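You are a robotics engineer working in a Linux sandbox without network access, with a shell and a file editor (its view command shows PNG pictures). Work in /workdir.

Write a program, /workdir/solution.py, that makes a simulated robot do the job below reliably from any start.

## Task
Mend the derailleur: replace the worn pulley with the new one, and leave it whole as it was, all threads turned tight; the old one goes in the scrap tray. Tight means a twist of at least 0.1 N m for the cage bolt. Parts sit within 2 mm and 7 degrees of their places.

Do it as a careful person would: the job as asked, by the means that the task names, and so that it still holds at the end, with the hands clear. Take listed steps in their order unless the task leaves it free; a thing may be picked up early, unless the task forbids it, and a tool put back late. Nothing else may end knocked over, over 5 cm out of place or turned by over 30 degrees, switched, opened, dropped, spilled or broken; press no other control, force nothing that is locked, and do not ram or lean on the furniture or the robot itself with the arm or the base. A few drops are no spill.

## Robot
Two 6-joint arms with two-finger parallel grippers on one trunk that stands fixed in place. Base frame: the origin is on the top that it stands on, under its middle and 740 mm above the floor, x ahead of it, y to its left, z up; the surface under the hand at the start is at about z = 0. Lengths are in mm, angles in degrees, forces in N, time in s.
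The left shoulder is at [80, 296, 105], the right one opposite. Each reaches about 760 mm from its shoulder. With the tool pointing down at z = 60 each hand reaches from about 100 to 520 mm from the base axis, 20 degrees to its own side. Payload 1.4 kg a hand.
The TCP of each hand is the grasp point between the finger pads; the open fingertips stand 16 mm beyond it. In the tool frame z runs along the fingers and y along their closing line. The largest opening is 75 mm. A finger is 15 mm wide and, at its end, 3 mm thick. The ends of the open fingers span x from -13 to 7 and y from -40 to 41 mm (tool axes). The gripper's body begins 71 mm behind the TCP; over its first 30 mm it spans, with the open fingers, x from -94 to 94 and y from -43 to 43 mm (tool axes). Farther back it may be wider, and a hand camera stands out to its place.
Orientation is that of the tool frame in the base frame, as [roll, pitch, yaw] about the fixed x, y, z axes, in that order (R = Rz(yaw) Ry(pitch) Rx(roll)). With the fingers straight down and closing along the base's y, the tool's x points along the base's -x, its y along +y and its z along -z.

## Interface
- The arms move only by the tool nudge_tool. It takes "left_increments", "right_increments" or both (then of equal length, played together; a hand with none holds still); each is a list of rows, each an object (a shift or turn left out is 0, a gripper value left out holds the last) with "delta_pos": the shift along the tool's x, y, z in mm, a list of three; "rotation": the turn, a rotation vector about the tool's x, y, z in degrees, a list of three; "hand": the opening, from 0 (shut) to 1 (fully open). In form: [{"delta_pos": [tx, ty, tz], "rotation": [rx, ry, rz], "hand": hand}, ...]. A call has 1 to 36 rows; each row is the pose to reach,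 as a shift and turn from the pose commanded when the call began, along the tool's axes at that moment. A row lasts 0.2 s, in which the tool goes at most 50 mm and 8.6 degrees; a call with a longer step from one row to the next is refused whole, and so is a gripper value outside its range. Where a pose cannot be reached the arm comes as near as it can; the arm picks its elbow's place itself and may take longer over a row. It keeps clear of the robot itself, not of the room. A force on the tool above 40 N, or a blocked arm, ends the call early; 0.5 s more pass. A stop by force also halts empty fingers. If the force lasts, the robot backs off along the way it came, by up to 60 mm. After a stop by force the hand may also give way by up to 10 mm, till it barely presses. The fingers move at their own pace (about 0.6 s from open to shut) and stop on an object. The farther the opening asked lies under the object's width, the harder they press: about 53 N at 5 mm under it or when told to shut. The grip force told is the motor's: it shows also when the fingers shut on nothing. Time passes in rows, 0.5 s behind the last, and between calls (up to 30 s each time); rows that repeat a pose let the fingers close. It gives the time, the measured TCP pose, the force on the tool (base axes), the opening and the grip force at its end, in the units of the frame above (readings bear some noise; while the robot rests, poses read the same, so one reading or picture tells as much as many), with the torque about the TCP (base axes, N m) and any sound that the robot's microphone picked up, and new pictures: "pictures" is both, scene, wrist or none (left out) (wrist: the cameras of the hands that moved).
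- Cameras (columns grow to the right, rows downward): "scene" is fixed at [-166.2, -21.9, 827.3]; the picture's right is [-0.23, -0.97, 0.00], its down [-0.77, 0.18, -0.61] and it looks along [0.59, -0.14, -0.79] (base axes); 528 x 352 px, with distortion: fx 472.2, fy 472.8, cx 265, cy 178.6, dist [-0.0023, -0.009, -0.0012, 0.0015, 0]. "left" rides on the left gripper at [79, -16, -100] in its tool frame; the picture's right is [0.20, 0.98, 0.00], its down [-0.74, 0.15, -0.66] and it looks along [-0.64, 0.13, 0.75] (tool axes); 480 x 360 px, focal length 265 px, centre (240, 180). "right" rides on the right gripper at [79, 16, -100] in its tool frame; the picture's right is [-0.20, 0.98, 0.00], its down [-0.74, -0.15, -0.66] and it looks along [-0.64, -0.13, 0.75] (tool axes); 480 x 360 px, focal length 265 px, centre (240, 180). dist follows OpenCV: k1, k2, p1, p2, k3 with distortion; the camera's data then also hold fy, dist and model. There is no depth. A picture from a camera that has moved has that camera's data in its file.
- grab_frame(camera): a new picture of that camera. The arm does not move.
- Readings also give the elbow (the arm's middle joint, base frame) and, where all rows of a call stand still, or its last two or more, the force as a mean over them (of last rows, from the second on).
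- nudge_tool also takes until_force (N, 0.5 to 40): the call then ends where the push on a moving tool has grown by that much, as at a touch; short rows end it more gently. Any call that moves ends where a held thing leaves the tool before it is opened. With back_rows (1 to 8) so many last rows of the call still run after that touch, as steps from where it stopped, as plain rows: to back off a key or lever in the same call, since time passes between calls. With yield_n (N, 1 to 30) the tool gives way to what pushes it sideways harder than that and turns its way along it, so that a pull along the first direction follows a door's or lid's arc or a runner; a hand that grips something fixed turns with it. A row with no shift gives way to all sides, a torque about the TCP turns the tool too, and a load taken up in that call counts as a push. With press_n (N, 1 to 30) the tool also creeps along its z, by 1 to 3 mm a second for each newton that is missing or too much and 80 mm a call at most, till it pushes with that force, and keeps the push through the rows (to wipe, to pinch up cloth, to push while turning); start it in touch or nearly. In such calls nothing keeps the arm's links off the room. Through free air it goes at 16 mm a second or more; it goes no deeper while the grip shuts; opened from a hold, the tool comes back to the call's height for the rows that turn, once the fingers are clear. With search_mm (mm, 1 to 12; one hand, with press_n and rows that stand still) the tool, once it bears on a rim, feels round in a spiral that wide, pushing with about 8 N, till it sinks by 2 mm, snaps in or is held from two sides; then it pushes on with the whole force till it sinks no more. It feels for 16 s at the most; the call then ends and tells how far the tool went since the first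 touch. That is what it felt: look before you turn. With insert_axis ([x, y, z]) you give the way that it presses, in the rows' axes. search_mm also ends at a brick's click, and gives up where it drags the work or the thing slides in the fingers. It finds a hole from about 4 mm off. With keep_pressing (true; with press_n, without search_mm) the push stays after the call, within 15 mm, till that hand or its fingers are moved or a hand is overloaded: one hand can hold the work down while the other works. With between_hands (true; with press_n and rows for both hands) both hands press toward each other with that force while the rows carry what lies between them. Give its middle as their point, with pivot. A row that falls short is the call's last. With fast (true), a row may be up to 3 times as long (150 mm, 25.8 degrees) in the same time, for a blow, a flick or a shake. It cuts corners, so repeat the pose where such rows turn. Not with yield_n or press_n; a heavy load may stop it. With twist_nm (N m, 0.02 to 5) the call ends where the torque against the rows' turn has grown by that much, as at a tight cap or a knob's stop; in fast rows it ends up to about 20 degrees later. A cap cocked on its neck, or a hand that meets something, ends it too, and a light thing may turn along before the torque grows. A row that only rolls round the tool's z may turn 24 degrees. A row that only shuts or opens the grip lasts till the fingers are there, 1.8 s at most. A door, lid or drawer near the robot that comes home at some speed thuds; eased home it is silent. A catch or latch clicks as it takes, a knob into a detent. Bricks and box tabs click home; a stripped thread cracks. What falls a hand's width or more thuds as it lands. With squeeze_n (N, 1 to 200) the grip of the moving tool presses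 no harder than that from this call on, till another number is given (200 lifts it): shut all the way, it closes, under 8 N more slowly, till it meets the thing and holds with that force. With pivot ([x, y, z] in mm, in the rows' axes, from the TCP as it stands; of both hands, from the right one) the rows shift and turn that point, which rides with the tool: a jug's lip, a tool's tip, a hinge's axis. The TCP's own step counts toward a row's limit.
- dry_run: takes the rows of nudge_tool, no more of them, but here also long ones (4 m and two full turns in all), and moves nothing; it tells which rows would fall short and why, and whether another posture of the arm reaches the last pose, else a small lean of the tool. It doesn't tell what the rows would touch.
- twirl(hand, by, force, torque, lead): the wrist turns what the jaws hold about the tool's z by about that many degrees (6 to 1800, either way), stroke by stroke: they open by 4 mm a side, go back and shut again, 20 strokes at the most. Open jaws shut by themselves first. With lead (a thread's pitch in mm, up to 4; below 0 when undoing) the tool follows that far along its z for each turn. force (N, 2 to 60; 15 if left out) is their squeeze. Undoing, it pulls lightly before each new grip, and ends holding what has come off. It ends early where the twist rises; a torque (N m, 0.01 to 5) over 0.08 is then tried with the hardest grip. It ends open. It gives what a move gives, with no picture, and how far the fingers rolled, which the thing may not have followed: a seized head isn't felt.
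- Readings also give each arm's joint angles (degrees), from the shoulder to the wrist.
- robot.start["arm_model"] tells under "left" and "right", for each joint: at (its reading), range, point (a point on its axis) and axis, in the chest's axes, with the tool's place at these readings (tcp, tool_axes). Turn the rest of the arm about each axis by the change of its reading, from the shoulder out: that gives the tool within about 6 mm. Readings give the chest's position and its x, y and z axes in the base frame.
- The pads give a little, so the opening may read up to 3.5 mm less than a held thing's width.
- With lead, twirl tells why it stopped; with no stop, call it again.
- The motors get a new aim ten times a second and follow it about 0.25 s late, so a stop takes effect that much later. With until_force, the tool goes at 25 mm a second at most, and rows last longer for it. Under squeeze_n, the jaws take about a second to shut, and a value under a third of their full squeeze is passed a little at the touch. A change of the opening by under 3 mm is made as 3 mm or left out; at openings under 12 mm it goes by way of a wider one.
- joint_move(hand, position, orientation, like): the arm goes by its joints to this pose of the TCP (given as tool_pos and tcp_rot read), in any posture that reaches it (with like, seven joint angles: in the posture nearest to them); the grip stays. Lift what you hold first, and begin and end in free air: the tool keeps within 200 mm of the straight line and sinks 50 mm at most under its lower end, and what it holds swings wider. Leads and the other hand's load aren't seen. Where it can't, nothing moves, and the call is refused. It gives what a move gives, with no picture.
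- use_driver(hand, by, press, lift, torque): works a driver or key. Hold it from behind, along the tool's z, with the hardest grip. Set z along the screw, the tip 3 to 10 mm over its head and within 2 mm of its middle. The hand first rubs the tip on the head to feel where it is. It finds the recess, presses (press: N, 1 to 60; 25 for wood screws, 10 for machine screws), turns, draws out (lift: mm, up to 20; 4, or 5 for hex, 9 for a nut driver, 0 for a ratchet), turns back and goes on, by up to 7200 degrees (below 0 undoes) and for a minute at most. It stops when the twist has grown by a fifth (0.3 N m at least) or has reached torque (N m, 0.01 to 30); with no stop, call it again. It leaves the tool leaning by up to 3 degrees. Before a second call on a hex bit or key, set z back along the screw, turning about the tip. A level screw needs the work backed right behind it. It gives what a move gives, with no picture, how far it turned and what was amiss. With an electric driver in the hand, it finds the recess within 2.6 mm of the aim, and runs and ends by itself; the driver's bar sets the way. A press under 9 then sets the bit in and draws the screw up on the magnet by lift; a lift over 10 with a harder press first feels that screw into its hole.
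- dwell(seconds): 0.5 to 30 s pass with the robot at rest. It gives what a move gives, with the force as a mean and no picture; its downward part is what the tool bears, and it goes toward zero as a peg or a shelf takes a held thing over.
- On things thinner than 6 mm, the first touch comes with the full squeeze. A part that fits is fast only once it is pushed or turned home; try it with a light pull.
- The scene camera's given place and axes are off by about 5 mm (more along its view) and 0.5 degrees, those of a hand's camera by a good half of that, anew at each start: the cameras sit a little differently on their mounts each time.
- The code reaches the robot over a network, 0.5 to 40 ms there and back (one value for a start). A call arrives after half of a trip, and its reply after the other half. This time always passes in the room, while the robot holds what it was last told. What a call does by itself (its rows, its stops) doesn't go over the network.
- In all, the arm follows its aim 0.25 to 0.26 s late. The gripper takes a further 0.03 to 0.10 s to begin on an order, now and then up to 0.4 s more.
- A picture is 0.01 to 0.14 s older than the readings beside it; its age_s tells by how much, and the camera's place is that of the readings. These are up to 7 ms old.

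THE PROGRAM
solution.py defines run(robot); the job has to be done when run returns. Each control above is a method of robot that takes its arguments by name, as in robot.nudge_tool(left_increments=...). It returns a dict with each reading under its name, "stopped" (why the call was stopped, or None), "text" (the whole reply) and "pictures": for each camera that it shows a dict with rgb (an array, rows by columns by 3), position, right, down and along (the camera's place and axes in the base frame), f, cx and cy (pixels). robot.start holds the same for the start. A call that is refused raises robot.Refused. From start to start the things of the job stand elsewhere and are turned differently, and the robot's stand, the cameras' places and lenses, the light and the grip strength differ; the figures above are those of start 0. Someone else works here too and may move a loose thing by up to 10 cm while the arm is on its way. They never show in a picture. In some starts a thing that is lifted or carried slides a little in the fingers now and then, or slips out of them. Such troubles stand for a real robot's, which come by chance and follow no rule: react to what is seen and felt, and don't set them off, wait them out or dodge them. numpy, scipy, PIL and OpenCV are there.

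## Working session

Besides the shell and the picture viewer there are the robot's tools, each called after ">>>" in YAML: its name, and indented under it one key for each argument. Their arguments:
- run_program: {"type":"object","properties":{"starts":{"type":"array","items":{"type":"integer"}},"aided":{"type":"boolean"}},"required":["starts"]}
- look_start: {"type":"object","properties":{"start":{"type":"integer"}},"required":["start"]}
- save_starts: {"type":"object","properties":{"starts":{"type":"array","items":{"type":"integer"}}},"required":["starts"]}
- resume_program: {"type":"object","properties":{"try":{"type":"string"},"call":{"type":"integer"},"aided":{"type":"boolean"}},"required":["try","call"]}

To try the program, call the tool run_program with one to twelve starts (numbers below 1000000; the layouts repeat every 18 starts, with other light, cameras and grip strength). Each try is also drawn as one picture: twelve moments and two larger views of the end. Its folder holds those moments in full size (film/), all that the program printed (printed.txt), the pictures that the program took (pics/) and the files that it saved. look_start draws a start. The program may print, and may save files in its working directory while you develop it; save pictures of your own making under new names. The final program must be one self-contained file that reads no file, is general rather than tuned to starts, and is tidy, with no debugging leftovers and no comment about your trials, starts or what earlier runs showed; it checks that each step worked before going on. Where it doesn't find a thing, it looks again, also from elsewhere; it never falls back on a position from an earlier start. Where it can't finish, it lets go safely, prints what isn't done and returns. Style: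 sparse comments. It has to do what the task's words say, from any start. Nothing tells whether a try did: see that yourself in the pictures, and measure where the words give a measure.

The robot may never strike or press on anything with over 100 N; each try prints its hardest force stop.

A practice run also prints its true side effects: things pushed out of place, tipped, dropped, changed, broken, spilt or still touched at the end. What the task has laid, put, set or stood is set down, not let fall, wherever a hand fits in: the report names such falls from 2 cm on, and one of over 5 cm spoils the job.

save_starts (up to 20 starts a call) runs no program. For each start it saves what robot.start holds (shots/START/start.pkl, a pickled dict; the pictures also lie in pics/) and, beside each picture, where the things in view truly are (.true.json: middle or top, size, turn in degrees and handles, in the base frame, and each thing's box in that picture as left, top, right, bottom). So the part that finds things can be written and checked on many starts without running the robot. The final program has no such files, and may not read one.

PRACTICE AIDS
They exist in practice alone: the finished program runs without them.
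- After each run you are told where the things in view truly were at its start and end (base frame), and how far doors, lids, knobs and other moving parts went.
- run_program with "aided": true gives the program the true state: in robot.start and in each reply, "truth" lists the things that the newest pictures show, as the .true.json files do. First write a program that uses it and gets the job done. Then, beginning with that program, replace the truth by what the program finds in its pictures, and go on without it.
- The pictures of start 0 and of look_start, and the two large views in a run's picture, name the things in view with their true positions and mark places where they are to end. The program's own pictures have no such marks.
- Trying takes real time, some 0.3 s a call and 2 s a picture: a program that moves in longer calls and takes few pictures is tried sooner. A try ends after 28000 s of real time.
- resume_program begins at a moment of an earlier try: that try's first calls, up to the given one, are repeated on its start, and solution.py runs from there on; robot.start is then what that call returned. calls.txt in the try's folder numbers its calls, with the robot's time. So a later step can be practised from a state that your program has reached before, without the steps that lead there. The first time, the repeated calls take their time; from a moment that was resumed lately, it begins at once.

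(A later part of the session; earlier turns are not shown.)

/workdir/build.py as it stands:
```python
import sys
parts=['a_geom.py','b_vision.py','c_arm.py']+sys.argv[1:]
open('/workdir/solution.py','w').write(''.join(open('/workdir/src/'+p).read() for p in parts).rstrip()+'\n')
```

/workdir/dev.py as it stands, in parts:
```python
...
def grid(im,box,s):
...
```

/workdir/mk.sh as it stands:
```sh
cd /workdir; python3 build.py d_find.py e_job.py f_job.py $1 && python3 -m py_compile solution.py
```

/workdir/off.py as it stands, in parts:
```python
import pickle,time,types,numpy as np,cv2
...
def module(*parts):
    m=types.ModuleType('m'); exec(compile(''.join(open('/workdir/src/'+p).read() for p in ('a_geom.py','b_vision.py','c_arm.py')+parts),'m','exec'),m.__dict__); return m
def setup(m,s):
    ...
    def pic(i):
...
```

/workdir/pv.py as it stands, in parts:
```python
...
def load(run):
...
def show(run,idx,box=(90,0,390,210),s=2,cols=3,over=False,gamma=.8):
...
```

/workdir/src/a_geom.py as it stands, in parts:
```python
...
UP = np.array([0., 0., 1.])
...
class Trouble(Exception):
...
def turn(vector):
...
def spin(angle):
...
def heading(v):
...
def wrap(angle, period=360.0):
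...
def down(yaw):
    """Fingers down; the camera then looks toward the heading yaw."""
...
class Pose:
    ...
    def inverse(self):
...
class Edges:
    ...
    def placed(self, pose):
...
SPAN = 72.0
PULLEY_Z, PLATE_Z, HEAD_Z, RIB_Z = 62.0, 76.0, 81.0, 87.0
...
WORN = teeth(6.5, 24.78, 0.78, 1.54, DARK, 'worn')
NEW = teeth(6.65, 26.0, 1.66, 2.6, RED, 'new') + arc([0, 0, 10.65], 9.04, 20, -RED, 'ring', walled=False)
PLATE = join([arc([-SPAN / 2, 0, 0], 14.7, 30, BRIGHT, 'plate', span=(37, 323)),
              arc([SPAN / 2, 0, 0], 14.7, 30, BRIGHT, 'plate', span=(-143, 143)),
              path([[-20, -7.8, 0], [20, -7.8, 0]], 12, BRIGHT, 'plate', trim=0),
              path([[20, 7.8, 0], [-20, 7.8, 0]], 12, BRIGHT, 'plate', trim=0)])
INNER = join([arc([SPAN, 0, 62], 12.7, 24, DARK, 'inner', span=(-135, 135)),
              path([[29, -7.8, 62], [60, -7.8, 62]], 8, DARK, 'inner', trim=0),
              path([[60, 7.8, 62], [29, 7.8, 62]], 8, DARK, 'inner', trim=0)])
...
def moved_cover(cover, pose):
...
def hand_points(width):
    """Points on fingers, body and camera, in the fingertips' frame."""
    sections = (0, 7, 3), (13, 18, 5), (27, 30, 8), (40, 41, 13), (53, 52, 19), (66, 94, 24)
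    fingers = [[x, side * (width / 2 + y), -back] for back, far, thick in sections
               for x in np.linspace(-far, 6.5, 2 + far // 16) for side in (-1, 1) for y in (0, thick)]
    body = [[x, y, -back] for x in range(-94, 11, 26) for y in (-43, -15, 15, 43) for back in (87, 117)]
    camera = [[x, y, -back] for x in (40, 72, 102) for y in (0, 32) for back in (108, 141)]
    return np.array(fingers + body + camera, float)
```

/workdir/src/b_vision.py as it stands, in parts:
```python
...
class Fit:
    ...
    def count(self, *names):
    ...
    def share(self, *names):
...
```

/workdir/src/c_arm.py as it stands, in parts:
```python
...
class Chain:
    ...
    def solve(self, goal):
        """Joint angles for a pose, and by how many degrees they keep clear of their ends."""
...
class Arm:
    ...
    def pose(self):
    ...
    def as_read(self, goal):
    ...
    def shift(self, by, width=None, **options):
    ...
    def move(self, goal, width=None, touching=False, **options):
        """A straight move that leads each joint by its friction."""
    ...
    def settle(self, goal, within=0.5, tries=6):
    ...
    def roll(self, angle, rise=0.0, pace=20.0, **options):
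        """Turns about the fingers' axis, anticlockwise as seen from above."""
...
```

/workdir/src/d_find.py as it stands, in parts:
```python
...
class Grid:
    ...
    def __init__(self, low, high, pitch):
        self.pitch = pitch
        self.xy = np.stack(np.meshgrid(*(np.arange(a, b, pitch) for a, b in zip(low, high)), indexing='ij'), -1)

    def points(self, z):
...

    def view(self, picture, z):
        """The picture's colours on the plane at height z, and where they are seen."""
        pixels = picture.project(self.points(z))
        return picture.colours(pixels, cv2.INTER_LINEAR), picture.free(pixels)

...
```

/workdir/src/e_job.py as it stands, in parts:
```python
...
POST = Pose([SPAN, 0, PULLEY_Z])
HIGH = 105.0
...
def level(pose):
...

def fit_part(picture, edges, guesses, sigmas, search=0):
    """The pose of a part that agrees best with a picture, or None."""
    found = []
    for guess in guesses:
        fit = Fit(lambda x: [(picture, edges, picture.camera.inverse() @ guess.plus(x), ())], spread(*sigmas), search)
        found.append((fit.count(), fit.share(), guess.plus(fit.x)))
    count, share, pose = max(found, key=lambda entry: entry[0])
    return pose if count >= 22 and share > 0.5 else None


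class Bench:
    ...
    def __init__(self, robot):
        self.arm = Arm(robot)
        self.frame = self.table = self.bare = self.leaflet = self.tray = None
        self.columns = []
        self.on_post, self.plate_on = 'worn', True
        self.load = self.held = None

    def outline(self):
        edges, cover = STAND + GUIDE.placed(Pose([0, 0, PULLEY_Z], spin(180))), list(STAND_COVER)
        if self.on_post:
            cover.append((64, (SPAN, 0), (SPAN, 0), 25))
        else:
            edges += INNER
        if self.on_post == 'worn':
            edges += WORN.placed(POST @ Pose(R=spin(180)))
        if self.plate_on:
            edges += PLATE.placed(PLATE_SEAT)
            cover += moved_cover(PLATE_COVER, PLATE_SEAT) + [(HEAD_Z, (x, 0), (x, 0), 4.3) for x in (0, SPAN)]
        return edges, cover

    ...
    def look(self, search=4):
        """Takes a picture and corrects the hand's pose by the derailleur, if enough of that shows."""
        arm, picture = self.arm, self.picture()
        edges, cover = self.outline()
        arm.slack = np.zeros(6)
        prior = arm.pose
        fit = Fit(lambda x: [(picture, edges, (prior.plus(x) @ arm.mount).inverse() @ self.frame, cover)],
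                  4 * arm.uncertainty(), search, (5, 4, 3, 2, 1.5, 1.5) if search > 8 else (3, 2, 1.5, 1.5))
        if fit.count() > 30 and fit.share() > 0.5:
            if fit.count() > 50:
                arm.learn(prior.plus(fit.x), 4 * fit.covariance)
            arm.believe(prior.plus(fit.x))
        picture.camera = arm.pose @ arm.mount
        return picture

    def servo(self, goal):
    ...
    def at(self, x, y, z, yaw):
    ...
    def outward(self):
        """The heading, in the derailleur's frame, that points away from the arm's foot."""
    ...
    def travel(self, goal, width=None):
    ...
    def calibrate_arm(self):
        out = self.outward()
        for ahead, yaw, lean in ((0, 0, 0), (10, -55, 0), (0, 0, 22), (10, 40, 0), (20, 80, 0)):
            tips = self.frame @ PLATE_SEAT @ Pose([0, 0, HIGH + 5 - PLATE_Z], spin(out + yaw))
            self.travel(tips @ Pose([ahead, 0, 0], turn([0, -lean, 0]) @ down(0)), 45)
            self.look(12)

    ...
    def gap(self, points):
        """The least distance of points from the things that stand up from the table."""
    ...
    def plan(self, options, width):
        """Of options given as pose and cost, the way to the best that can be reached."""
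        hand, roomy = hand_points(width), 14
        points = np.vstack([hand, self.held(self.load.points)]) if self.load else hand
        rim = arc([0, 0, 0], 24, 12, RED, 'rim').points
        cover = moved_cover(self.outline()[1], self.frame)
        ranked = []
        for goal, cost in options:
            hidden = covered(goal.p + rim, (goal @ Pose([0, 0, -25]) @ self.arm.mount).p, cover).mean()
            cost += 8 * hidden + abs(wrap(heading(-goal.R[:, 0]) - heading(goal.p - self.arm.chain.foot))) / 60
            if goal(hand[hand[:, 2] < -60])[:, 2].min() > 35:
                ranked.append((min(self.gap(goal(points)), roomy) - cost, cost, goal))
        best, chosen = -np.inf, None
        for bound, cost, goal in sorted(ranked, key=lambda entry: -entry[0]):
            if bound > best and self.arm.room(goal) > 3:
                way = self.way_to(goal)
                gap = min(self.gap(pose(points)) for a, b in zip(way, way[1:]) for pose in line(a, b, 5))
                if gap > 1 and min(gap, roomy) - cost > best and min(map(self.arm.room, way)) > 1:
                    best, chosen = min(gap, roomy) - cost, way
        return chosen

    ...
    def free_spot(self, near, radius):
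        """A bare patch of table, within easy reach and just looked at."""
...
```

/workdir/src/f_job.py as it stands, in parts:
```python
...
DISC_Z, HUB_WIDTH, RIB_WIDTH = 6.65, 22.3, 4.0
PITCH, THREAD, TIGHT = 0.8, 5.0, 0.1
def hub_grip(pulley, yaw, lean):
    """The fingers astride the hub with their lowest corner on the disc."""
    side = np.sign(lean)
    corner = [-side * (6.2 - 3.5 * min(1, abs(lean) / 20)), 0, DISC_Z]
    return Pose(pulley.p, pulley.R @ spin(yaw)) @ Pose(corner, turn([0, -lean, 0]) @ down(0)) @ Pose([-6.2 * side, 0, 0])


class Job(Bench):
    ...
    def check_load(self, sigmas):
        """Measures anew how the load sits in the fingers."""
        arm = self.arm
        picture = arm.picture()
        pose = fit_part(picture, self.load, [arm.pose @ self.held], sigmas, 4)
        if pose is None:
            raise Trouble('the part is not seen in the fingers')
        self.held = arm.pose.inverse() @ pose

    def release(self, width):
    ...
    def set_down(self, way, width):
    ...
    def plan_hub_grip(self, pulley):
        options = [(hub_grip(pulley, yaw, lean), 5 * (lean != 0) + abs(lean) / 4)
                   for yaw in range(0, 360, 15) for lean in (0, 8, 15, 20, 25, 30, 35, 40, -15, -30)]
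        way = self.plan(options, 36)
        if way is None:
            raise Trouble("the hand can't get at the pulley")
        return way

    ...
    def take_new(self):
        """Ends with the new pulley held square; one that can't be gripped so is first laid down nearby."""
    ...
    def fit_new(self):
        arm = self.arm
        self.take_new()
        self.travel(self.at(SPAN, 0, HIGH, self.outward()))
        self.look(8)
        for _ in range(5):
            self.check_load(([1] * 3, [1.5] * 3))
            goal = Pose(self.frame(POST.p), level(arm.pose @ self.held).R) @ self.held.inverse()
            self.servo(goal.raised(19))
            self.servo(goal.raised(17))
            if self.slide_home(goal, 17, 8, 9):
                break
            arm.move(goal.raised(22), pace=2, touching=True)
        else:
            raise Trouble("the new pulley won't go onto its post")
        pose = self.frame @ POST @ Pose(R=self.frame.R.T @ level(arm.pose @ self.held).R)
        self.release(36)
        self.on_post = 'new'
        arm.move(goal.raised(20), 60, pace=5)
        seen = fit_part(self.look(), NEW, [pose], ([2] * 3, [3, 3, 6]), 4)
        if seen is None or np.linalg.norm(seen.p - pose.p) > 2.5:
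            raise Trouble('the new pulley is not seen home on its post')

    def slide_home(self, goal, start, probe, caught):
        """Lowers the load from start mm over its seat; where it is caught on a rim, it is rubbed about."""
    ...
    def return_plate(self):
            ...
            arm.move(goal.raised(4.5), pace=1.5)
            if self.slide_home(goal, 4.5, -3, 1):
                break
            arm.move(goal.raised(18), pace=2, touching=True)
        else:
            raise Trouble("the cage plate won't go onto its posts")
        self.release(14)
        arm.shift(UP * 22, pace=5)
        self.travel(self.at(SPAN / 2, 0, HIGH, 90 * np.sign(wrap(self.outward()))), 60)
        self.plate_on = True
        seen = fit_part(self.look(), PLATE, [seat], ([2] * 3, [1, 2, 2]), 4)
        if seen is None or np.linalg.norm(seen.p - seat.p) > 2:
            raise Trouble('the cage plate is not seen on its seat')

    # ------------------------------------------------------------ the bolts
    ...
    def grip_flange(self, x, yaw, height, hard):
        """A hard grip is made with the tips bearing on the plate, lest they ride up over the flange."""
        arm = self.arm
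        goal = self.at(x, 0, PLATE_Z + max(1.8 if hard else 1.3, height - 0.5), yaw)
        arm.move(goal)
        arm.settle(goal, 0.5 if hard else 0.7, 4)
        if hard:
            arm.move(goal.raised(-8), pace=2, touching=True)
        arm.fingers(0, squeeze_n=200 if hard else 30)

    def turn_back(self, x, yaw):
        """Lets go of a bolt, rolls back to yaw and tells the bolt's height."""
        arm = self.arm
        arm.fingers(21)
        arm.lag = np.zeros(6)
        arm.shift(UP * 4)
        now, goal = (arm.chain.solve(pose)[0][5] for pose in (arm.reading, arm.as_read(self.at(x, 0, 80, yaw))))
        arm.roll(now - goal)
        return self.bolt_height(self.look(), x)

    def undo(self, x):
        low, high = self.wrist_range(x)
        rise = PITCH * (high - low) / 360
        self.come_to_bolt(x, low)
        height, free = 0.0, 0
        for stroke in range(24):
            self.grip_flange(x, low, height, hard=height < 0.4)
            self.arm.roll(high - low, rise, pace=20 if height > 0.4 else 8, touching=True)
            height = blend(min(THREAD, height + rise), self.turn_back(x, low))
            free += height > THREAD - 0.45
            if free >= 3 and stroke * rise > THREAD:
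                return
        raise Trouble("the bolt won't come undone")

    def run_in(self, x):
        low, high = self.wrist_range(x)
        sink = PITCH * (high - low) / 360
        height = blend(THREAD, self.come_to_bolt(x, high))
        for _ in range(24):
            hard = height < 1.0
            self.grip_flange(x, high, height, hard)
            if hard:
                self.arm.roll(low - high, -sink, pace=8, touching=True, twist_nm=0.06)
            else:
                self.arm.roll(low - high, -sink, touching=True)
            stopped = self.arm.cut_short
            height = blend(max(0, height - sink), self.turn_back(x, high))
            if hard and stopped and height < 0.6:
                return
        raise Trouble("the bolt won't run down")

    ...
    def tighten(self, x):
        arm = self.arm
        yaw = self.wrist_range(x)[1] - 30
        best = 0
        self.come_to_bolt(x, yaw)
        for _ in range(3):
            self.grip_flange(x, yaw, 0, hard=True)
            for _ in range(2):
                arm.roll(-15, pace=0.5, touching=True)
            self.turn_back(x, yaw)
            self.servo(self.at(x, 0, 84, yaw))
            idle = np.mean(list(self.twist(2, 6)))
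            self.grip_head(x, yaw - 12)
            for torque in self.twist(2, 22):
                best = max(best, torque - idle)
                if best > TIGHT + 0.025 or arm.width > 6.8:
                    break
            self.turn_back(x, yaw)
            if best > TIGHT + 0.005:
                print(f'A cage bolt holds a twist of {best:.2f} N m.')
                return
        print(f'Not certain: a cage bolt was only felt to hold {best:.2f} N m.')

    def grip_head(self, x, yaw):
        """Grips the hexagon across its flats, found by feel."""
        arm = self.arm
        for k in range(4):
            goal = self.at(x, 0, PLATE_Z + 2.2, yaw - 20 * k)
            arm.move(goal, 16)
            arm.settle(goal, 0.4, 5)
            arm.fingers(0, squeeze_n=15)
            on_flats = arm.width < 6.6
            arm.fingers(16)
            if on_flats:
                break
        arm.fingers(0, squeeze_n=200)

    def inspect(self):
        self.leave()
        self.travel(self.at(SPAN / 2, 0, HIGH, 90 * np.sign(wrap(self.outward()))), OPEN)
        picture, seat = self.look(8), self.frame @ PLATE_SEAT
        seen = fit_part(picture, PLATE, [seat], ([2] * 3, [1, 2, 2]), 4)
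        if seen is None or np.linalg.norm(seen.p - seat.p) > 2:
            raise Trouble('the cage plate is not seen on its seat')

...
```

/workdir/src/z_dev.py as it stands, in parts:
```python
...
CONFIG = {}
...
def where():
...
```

```bash
cd /workdir; python3 - <<'EOF'
def sub(p,*pairs):
    s=open(p).read()
    for a,b in pairs:
        assert s.count(a)==1,(a,s.count(a))
        s=s.replace(a,b)
    open(p,'w').write(s)
sub('src/e_job.py',
("self.on_post, self.plate_on = 'worn', True","self.on_post, self.plate_on = WORN.placed(POST @ Pose(R=spin(180))), True"),
("""            cover.append((64, (SPAN, 0), (SPAN, 0), 25))
        else:
            edges += INNER
        if self.on_post == 'worn':
            edges += WORN.placed(POST @ Pose(R=spin(180)))
""","""            cover.append((64, (SPAN, 0), (SPAN, 0), 25))
        edges += self.on_post or INNER
"""),
("return pose if count >= 22 and share > 0.5 else None","return pose if count >= least and share > 0.5 else None"),
("sigmas, search=0):","sigmas, search, least=20):"),
("if fit.count() > 30 and fit.share() > 0.5:","if fit.count() > 24 and fit.share() > 0.5:"),
)
sub('src/f_job.py',
("[arm.pose @ self.held], sigmas, 4)","[arm.pose @ self.held], sigmas, 4, 12)"),
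("""        pose = self.frame @ POST @ Pose(R=self.frame.R.T @ level(arm.pose @ self.held).R)
        self.release(36)
        self.on_post = 'new'
""","""        pose = Pose(self.frame(POST.p), level(arm.pose @ self.held).R)
        self.release(36)
        self.on_post = NEW[:0]
"""),
("""            raise Trouble('the new pulley is not seen home on its post')
""","""            raise Trouble('the new pulley is not seen home on its post')
        self.on_post = NEW[NEW.name == 'new'].placed(Pose(POST.p, level(self.frame.inverse() @ seen).R))
"""),
("""        self.travel(self.at(SPAN / 2, 0, HIGH, 90 * np.sign(wrap(self.outward()))), 60)
        self.plate_on = True
        seen = fit_part(self.look(), PLATE, [seat], ([2] * 3, [1, 2, 2]), 4)
        if seen is None or np.linalg.norm(seen.p - seat.p) > 2:
            raise Trouble('the cage plate is not seen on its seat')
""","""        self.plate_on = True
        self.inspect()
"""),
("""        seen = fit_part(picture, PLATE, [seat], ([2] * 3, [1, 2, 2]), 4)
        if seen is None or np.linalg.norm(seen.p - seat.p) > 2:
""","""        seen = fit_part(picture, PLATE, [seat], ([2, 2, 0.5], [1, 1, 2]), 4)
        if seen is None or np.linalg.norm(seen.p - seat.p) > 2.5:
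"""),
("arm.settle(goal, 0.5 if hard else 0.7, 4)","arm.settle(goal, 1.0, 3)"),
("""        arm.lag = np.zeros(6)
        arm.shift(UP * 4)
        now, goal = (arm.chain.solve(pose)[0][5] for pose in (arm.reading, arm.as_read(self.at(x, 0, 80, yaw))))
        arm.roll(now - goal)
""","""        out = self.outward()
        now = out + wrap(heading(-self.frame.R.T @ arm.pose.R[:, 0]) - out)
        arm.move(self.at(x, 0, PLATE_Z + height + 8, now))
        arm.roll(yaw - now)
"""),
("def turn_back(self, x, yaw):","def turn_back(self, x, yaw, height):"),
("self.turn_back(x, low))","self.turn_back(x, low, height))"),
("self.turn_back(x, high))","self.turn_back(x, high, height))"),
("""            self.turn_back(x, yaw)
            self.servo(self.at(x, 0, 84, yaw))
""","""            self.turn_back(x, yaw, 0)
"""),
("""            self.turn_back(x, yaw)
            if best""","""            self.turn_back(x, yaw, 0)
            if best"""),
("if best > TIGHT + 0.025 or arm.width > 6.8:","if best > TIGHT + 0.05 or arm.width > 6.8:"),
("on_flats = arm.width < 6.6","on_flats = arm.width < 7.1"),
("arm.settle(goal, 0.4, 5)","arm.settle(goal, 0.6, 4)"),
)
EOF
cat > sub.py <<'EOF'
def sub(p,*pairs):
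    p='/workdir/src/'+p; s=open(p).read()
    for a,b in pairs:
        assert s.count(a)==1,(a,s.count(a))
        s=s.replace(a,b)
    open(p,'w').write(s)
EOF
cat > config.py <<'EOF'
def pick(job, g):
    job.take_new()
    spot = job.free_spot(job.frame.p, 35)
    job.set_down(job.plan([(p @ job.held.inverse(), 0) for p in g['spun'](spot, range(0, 360, 15))], 36), 36)
instead = {1: pick}; last = 1
EOF
sh mk.sh z_dev.py
```

```text
(no output)
```

>>> run_program:
  starts: [12,3]
  aided: true

```text
start 12: the program ran to its end; ended at 62 s after 52 calls; force stops 0; side effects: none; picture: runs/029_start12/film.png
truly, at the start (base frame, mm): guide pulley middle [341.0, -203.0, 67.0], turned -45.0 degrees; new pulley middle [647.0, -268.0, 5.0], turned -127.0 degrees; cage plate middle [366.0, -228.0, 80.0], turned -45.0 degrees; cage bolt middle [392.0, -253.0, 75.0], turned -45.0 degrees; worn pulley middle [392.0, -254.0, 67.0], turned -45.0 degrees; scrap tray top [225.0, -30.0, 4.0], turned -45.0 degrees; derailleur parts board middle [556.0, -418.0, 26.0], turned -65.0 degrees; scrap tray middle [225.0, -30.0, 13.0], turned -45.0 degrees; derailleur leaflet middle [567.0, 35.0, 133.0], turned -44.0 degrees
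truly, at the end (base frame, mm): guide pulley middle [341.0, -203.0, 67.0], turned -45.0 degrees; new pulley middle [717.0, -280.0, 5.0], turned -117.0 degrees; cage plate middle [366.0, -228.0, 80.0], turned -45.0 degrees; cage bolt middle [341.0, -202.0, 75.0], turned -45.0 degrees; cage bolt middle [392.0, -253.0, 75.0], turned -45.0 degrees; worn pulley middle [392.0, -254.0, 67.0], turned -45.0 degrees; scrap tray top [225.0, -30.0, 4.0], turned -45.0 degrees; derailleur parts board middle [556.0, -418.0, 26.0], turned -65.0 degrees; scrap tray middle [225.0, -30.0, 13.0], turned -45.0 degrees; derailleur leaflet middle [567.0, 35.0, 133.0], turned -44.0 degrees
FAILED in undoing the first cage bolt call 49 Trouble("the hand can't get at the pulley")

start 3: the program ran to its end; ended at 81 s after 74 calls; force stops 0; side effects: none; picture: runs/029_start3/film.png
truly, at the start (base frame, mm): guide pulley middle [341.0, -273.0, 67.0], turned -45.0 degrees; new pulley middle [492.0, -462.0, 16.0], turned -62.0 degrees; cage plate middle [366.0, -298.0, 80.0], turned -45.0 degrees; cage bolt middle [341.0, -273.0, 75.0], turned -45.0 degrees; cage bolt middle [392.0, -324.0, 75.0], turned -45.0 degrees; worn pulley middle [392.0, -324.0, 67.0], turned -45.0 degrees; derailleur parts board middle [618.0, -437.0, 26.0], turned -30.0 degrees; scrap tray middle [225.0, -100.0, 13.0], turned -45.0 degrees; hex driver middle [698.0, -438.0, 84.0], turned -30.0 degrees; derailleur leaflet middle [566.0, -1.0, 133.0], turned -52.0 degrees
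truly, at the end (base frame, mm): guide pulley middle [341.0, -273.0, 67.0], turned -45.0 degrees; new pulley middle [286.0, -328.0, 5.0], turned -155.0 degrees; cage plate middle [366.0, -298.0, 80.0], turned -45.0 degrees; cage bolt middle [341.0, -273.0, 75.0], turned -45.0 degrees; worn pulley middle [392.0, -324.0, 67.0], turned -45.0 degrees; scrap tray top [225.0, -100.0, 4.0], turned -45.0 degrees; scrap tray middle [225.0, -100.0, 13.0], turned -45.0 degrees; derailleur leaflet middle [566.0, -1.0, 133.0], turned -52.0 degrees; derailleur parts board middle [618.0, -437.0, 26.0], turned -30.0 degrees; hex driver middle [699.0, -438.0, 84.0], turned -30.0 degrees
ran through
```

```bash
cd /workdir; cat > tr.sh <<'EOF'
# usage: tr.sh run step  -> condensed trace
for T in runs/$1*/trace.txt; do echo "## $T"; sed -n "/===== $2 /,/===== ${3:-end} /p" $T | grep -vE "settle|truth (cage|guide|worn)| picture " | sed 's/go<move<//; s/travel<travel</travel</; s/Mz [-0-9.]* //; s/  */ /g; s/\[ /[/g' | cut -c1-170; done
EOF
sh tr.sh 029 1
```

```text
## runs/029_start12/trace.txt
===== 1 undoing the first cage bolt after call 30 18
 plan [257.3 167.7 14.3] axis [-17.3 -17.5] yaw 45.3
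31 29s travel<go_to_perch<examine_new<take_new 7 [64. -49.2 124.7 0.4 0.1 45.5] F [1.0, 0.7, 1.3] w 59.9 
32 32s travel<go_to_perch<examine_new<take_new 11 [222. 131.2 112.5 17.5 -17.1 45.3] F [-4.7, -0.2, -2.1] w 59.9 
 red_spot [263.7 174.1 0. ] axis [0. 0.] yaw 45.3
 fit_part n 50 1.0 new [267.4 176.3 4.1] axis [-0.3 -0.2] yaw 65.5
 plan [269.1 178.4 13.8] axis [-18.5 -22.7] yaw 50.5
34 36s travel<leave<free_spot 11 [67.8 -48.8 124. -0. 0.3 44.8] F [-1.6, -0.3, -2.4] w 59.9 
35 36s travel<views<free_spot 1 [67. -65.4 136.6 0.6 -0.1 46.5] F [0.6, 0.6, 0.2] w 75.1 
 look n 114 0.86 corr [0.2 0.7 -0.1 -0. -0.1 0.1] at [66.6 -64.8 136.6 0.6 -0.2 46.6]
 free_spot n 114 0.86 [61.2 -75.7 0. ] axis [0. 0.] yaw 45.3
37 38s travel<go_to_perch<take_new<pick 1 [68.5 -54.5 123.1 -0.1 0.5 49.9] F [0.0, -0.2, -0.3] w 59.9 
38 40s travel<go_to_perch<take_new<pick 11 [230.5 132.8 111.3 23.3 -18.9 50.3] F [-4.4, 0.5, -1.9] w 59.9 
39 42s pick_pulley<take_new<pick 5 [255.7 162.7 50. 23.2 -18.8 50.4] F [-1.9, -0.2, -0.7] w 59.9 
 truth new pulley [320.3 211.4 5. ] -117.0 0
 fit_part n 0 0.0 new None
44 46s leave<take_new<pick 4 [239.2 144.2 89.8 23.7 -19. 49.8] F [1.5, 0.0, 0.0] w 59.9 
45 46s leave<take_new<pick 2 [230.5 133.6 109.3 23.7 -19.1 49.7] F [3.3, 0.2, 0.9] w 59.9 
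46 49s travel<leave<take_new<pick 11 [67.7 -51.4 121.9 0.1 0.9 49.5] F [1.7, -0.1, 0.6] w 59.9 
 plan [269.1 178.4 13.8] axis [-18.5 -22.7] yaw 50.5
47 51s travel<go_to_perch<examine_new<take_new 1 [69. -52.1 122.6 0.1 0.4 50.2] F [2.5, -0.4, 1.4] w 59.9 
48 54s travel<go_to_perch<examine_new<take_new 11 [231.7 132.7 112.7 23.1 -19. 50.4] F [-4.2, -0.7, -1.3] w 59.9 
 red_spot [317.3 205.5 0. ] axis [0. 0.] yaw 45.3
 fit_part n 51 1.0 new [323.8 214.9 0.6] axis [-0. -0.1] yaw 42.4
 plan None
Traceback (most recent call last):
 File "solution.py", line 1467, in run
 CONFIG.get('instead', {}).get(k, lambda job, g: step())(job, globals())
 ~~~~~~~~~~~~~~~~~~~~~~~~~~~~~~~~~~~~~~~~~~~~~~~~~~~~~~~^^^^^^^^^^^^^^^^
 File "<string>", line 2, in pick
 File "solution.py", line 1083, in take_new
 way = self.plan_hub_grip(pose)
 File "solution.py", line 1034, in plan_hub_grip
 raise Trouble("the hand can't get at the pulley")
<run_path>.Trouble: the hand can't get at the pulley

50 57s fingers<withdraw 3 [231.8 132.9 113.1 23.2 -19.1 50.5] F [-0.8, -1.5, -0.7] w 59.9 
51 60s travel<leave<withdraw 11 [70.6 -50.3 123.3 -0.1 0.4 50.4] F [2.6, -0.8, 0.4] w 59.9 
52 62s travel<withdraw 5 [58. -142.6 147.7 0. 0.4 35.4] F [1.7, 0.2, 1.2] w 59.9 
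===== end 52 41
## runs/029_start3/trace.txt
===== 1 undoing the first cage bolt after call 30 17
 plan [244.3 -28.3 11.6] axis [0. 0.] yaw 77.1
31 29s travel<go_to_perch<examine_new<take_new 12 [104.5 -95.6 124.5 0.1 -0.4 77.6] F [-0.7, 0.3, 0.5] w 59.9 
32 31s travel<go_to_perch<examine_new<take_new 6 [222.8 -38. 123.2 5.1 -10.8 78. ] F [3.7, -1.7, 1.5] w 59.9 
 red_spot [244.1 -22.7 0. ] axis [0. 0.] yaw 47.1
 fit_part n 52 0.93 new [242.6 -22.4 8.7] axis [9.2 -34.9] yaw 52.3
 plan [243.6 -26.2 14.1] axis [9.2 -34.9] yaw 38.6
34 33s travel<leave<go_to_perch<take_new 6 [107.8 -97.3 123.3 -0.1 0. 78. ] F [0.7, 0.0, -1.3] w 59.9 
35 35s travel<go_to_perch<take_new<pick 6 [119.4 -137.3 125.8 -0.1 -0.2 40.8] F [-1.8, 1.8, -1.1] w 59.9 
36 36s travel<go_to_perch<take_new<pick 6 [238.9 -104.7 101.9 41.2 -5.4 40.4] F [-2.6, 3.0, -1.4] w 59.9 
37 38s pick_pulley<take_new<pick 5 [248.5 -55.4 51.9 38.6 1.1 39.3] F [-2.5, 1.7, -0.6] w 59.9 
 fit_part n 51 1.0 new [240.9 -22.9 12.2] axis [8.7 -35.8] yaw 51.9
42 41s pick_pulley<take_new<pick 2 [245.3 -33.4 29.5 36.5 7.4 38. ] F [-1.8, 0.9, -0.3] w 36.1 
 fit_part n 33 0.77 new [240.1 -24.6 12.8] axis [8.7 -35.1] yaw 51.7
47 44s pick_pulley<take_new<pick 1 [241. -31.5 21.4 35.6 8. 38.3] F [-2.4, 1.4, -0.5] w 36.1 
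 fit_part n 28 0.65 new [239.3 -23.1 12.7] axis [8.8 -35.1] yaw 51.9
55 51s pick_pulley<take_new<pick 4 [240.9 -27.3 18.9 35.8 7.5 37.9] F [-0.3, -1.3, 2.2] w 36.1 
56 51s go<shift<pick_pulley<take_new<pick 1 [240.6 -27.5 19.1 35.8 7.6 38. ] F [-0.8, -0.2, 0.4] w 36.1 
57 54s fingers<grip<pick_pulley<take_new<pick 3 [240.7 -26.8 19.6 35.5 7.2 38. ] F [-1.1, 0.1, -0.1] w 21.0 
58 56s go<shift<take_new<pick 6 [243.4 -35. 31.4 35.5 7.3 38.3] F [2.5, -2.0, 0.2] w 21.0 
 truth new pulley [242.5 -31.8 27. ] -63.0 36
 fit_part n 24 0.65 new [242.3 -30.7 25.2] axis [8.9 -34.5] yaw 52.1
60 57s leave<take_new<pick 4 [247. -65.3 65.2 38.2 0.2 39.2] F [-2.5, 1.7, -0.6] w 21.0 
61 58s leave<take_new<pick 5 [238. -100.2 104.3 41.3 -6.6 40.1] F [3.2, -3.3, 1.2] w 21.0 
62 61s travel<leave<take_new<pick 9 [119.3 -134.9 124.9 0.6 0.2 40.2] F [-1.0, 0.8, -0.8] w 21.0 
63 63s travel<views<free_spot 10 [11.3 -69.7 138.9 0.2 -0.3 40.8] F [2.2, -0.5, 0.9] w 21.0 
 truth new pulley [11.3 -70.7 137. ] -72.0 0
 look n 93 0.89 corr [0.1 -0.3 -0.6 0.1 -0.2 -0.1] at [11.6 -69.9 138.2 0.4 -0.3 40.7]
 free_spot n 93 0.89 [2.6 -76.6 0. ] axis [0. 0.] yaw 47.1
 plan [2.7 -76.6 7.6] axis [-0.4 0.6] yaw -42.6
65 66s travel<go_to_perch<set_down<pick 12 [2.6 -75.1 122.2 -0.8 -0.2 -42.5] F [1.1, -1.2, -0.1] w 21.0 
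66 68s set_down<pick 6 [0.9 -78.1 52.7 -0.7 -0.4 -42.8] F [0.3, 0.0, -0.1] w 21.0 
67 70s set_down<pick 5 [2.1 -77.1 15.8 -0.8 -0.4 -42.6] F [-0.1, 0.6, -0.1] w 21.0 
68 72s set_down<pick 7 [2.7 -77.8 7.2 -0.7 0.2 -42.2] F [-0.3, -0.4, 5.5] w 21.0 
69 73s fingers<release<set_down<pick 3 [2.2 -77.9 7. -0.6 -0. -42.1] F [-0.6, -0.4, 5.8] w 35.8 
70 74s go<shift<set_down<pick 4 [1.1 -77.6 13.8 -0.8 0.4 -42.1] F [0.4, 0.2, -0.8] w 35.8 
71 76s fingers<withdraw 3 [0.9 -77.6 14. -0.8 0.4 -42.1] F [0.4, -0.1, -0.7] w 35.8 
72 77s leave<withdraw 4 [0.7 -76.9 61.8 -0.7 0.2 -42.2] F [-0.8, 0.0, -0.4] w 35.8 
73 78s leave<withdraw 4 [3.6 -75.9 109. -0.7 0.2 -41.9] F [-0.5, -0.3, -0.6] w 35.8 
74 81s travel<withdraw 11 [16.3 -87.4 148.1 -0.2 0.2 37. ] F [-0.8, 0.6, -0.2] w 35.8 
===== end 74 53
```

```bash
cd /workdir; cat > t5.py <<'EOF'
from off import *
m=module('d_find.py','e_job.py','f_job.py'); globals().update({k:v for k,v in m.__dict__.items() if not k.startswith('__')})
a,pic,T,_=setup(m,12); H=hand_points(0); H=H[H[:,2]<-60]
print(a.chain.at)
for roll in (0,30,-30,60,-60,90,-90,110,-110):
    row=[]
    for lean in (0,20,30,35,40,45,50,55,60):
        R=turn([0,-lean,0])@down(roll); best=None
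        for r in range(760,400,-4):
            q,room=a.chain.solve(Pose(a.chain.foot+[r,0,8],R))
            if room>0: best=r; break
        row.append(f'{best}/{8+(H@R.T)[:,2].min():.0f}')
    print(roll,*row, q.round())
EOF
python3 t5.py
```

```text
[ 0.37 25.89 73.62 81.62 89.72  0.33]
0 460/74 556/68 604/51 624/38 648/25 672/12 692/-1 712/-14 728/-26 [ 0. 76. 27. 17. 90.  0.]
30 468/74 560/64 608/49 632/37 652/24 676/11 696/-3 716/-16 732/-28 [  2.  77.  26.  17.  92. -29.]
-30 468/74 560/64 608/56 632/46 652/34 676/22 696/10 716/-2 732/-14 [-2. 77. 26. 17. 88. 29.]
60 484/74 576/62 624/53 644/48 668/40 688/29 708/17 724/5 740/-6 [  4.  78.  27.  15.  93. -58.]
-60 484/74 576/62 624/53 644/48 668/43 688/38 708/32 724/23 740/15 [-4. 78. 27. 15. 87. 58.]
90 504/74 600/62 644/53 668/48 688/43 708/38 724/31 740/23 752/14 [  4.  80.  27.  13.  94. -88.]
-90 504/74 600/62 644/53 668/48 688/43 708/38 724/31 740/23 752/14 [-4. 80. 27. 13. 86. 88.]
110 520/74 616/51 660/38 680/31 700/23 720/16 736/8 748/-2 760/-11 [   4.   81.   28.   11.   93. -108.]
-110 520/74 616/51 660/38 680/31 700/23 720/16 736/8 748/-2 760/-11 [ -4.  81.  28.  11.  87. 108.]
```

```bash
cd /workdir; python3 -c "
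from pv import *
S=load('029_start12'); print([(i,e['who'][:28]) for i,e in enumerate(S['pics'])][13:])
show('029_start12',[14,16,17],box=(0,0,480,300),s=1,cols=3)"
```

```text
[(13, 'picture<look<views<survey'), (14, 'picture<examine_new<take_new'), (15, 'picture<look<views<free_spot'), (16, 'picture<pick_pulley<take_new'), (17, 'picture<examine_new<take_new')]
```

View /workdir/tmp/m.png

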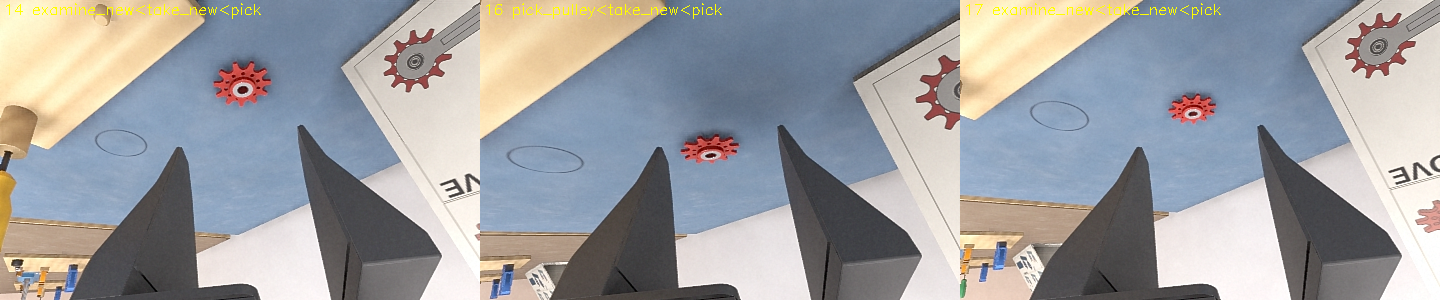

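```bash
cd /workdir; python3 - <<'EOF'
from sub import sub
sub('a_geom.py',
("""    return np.array(fingers + body + camera, float)""","""    wrist = [[x - 44, y, -back] for x, y in ((40, 0), (-40, 0), (0, 40), (0, -40)) for back in (150, 190, 230)]
    return np.array(fingers + body + camera + wrist, float)"""),
("Points on fingers, body and camera,","Points on fingers, body, camera and wrist,"))
sub('d_find.py',
("self.pitch = pitch","self.low, self.pitch = np.array(low), pitch"),
("""    def view(self""","""    def lookup(self, values, points):
        cells = np.clip(np.round((points[:, :2] - self.low) / self.pitch), 0, np.subtract(values.shape, 1)).astype(int)
        return values[cells[:, 0], cells[:, 1]]

    def view(self"""))
sub('e_job.py',
("""        cover = moved_cover(self.outline()[1], self.frame)
        ranked = []""","""        cover = moved_cover(self.outline()[1], self.frame)
        floor = np.where(cv2.erode(np.uint8(self.bare), np.ones((7, 7))), 0, 36)

        def clearance(pose):
            body = pose(hand[hand[:, 2] < -60])
            return min(roomy, self.gap(pose(points)), (body[:, 2] - self.table.grid.lookup(floor, body)).min() - 5)

        ranked = []"""),
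("""            if goal(hand[hand[:, 2] < -60])[:, 2].min() > 35:
                ranked.append((min(self.gap(goal(points)), roomy) - cost, cost, goal))
""","""            if clearance(goal) > 1:
                ranked.append((clearance(goal) - cost, cost, goal))
"""),
("if bound > best and self.arm.room(goal) > 3:","if bound > best and self.arm.room(goal) > 2:"),
("min(self.gap(pose(points)) for a, b","min(clearance(pose) for a, b"),
("gap > 1 and min(gap, roomy) - cost > best","gap > 1 and gap - cost > best"),
("best, chosen = min(gap, roomy) - cost, way","best, chosen = gap - cost, way"))
sub('f_job.py',
("corner = [-side * (6.2 - 3.5 * min(1, abs(lean) / 20)), 0, DISC_Z]","corner = [-side * min(6.2, 4 / np.tan(np.radians(2 * abs(lean) + 0.1))), 0, DISC_Z]"),
("(0, 8, 15, 20, 25, 30, 35, 40, -15, -30)","(0, 8, 15, 20, 25, 30, 35, 39, 42, 45, -15, -30)"),
("for yaw in range(0, 360, 15) for lean","for yaw in range(0, 360, 10) for lean"))
EOF
sh mk.sh z_dev.py
cat > tr.sh <<'EOF'
# usage: tr.sh run step [until] [filter]
for T in runs/$1*/trace.txt; do echo "## $T"; sed -n "/===== $2 /,/===== ${3:-end} /p" $T | grep -vE "settle|truth (cage|guide|worn)| picture |travel<|leave<|look n|withdraw|^ *(File|~|\^|CONFIG)" | grep -E "${4:-.}" | sed 's/go<move<//; s/<take_new//; s/<pick / /; s/Mz [-0-9.]* //; s/  */ /g; s/\[ /[/g' | cut -c1-170; done
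EOF
```

```text
(no output)
```

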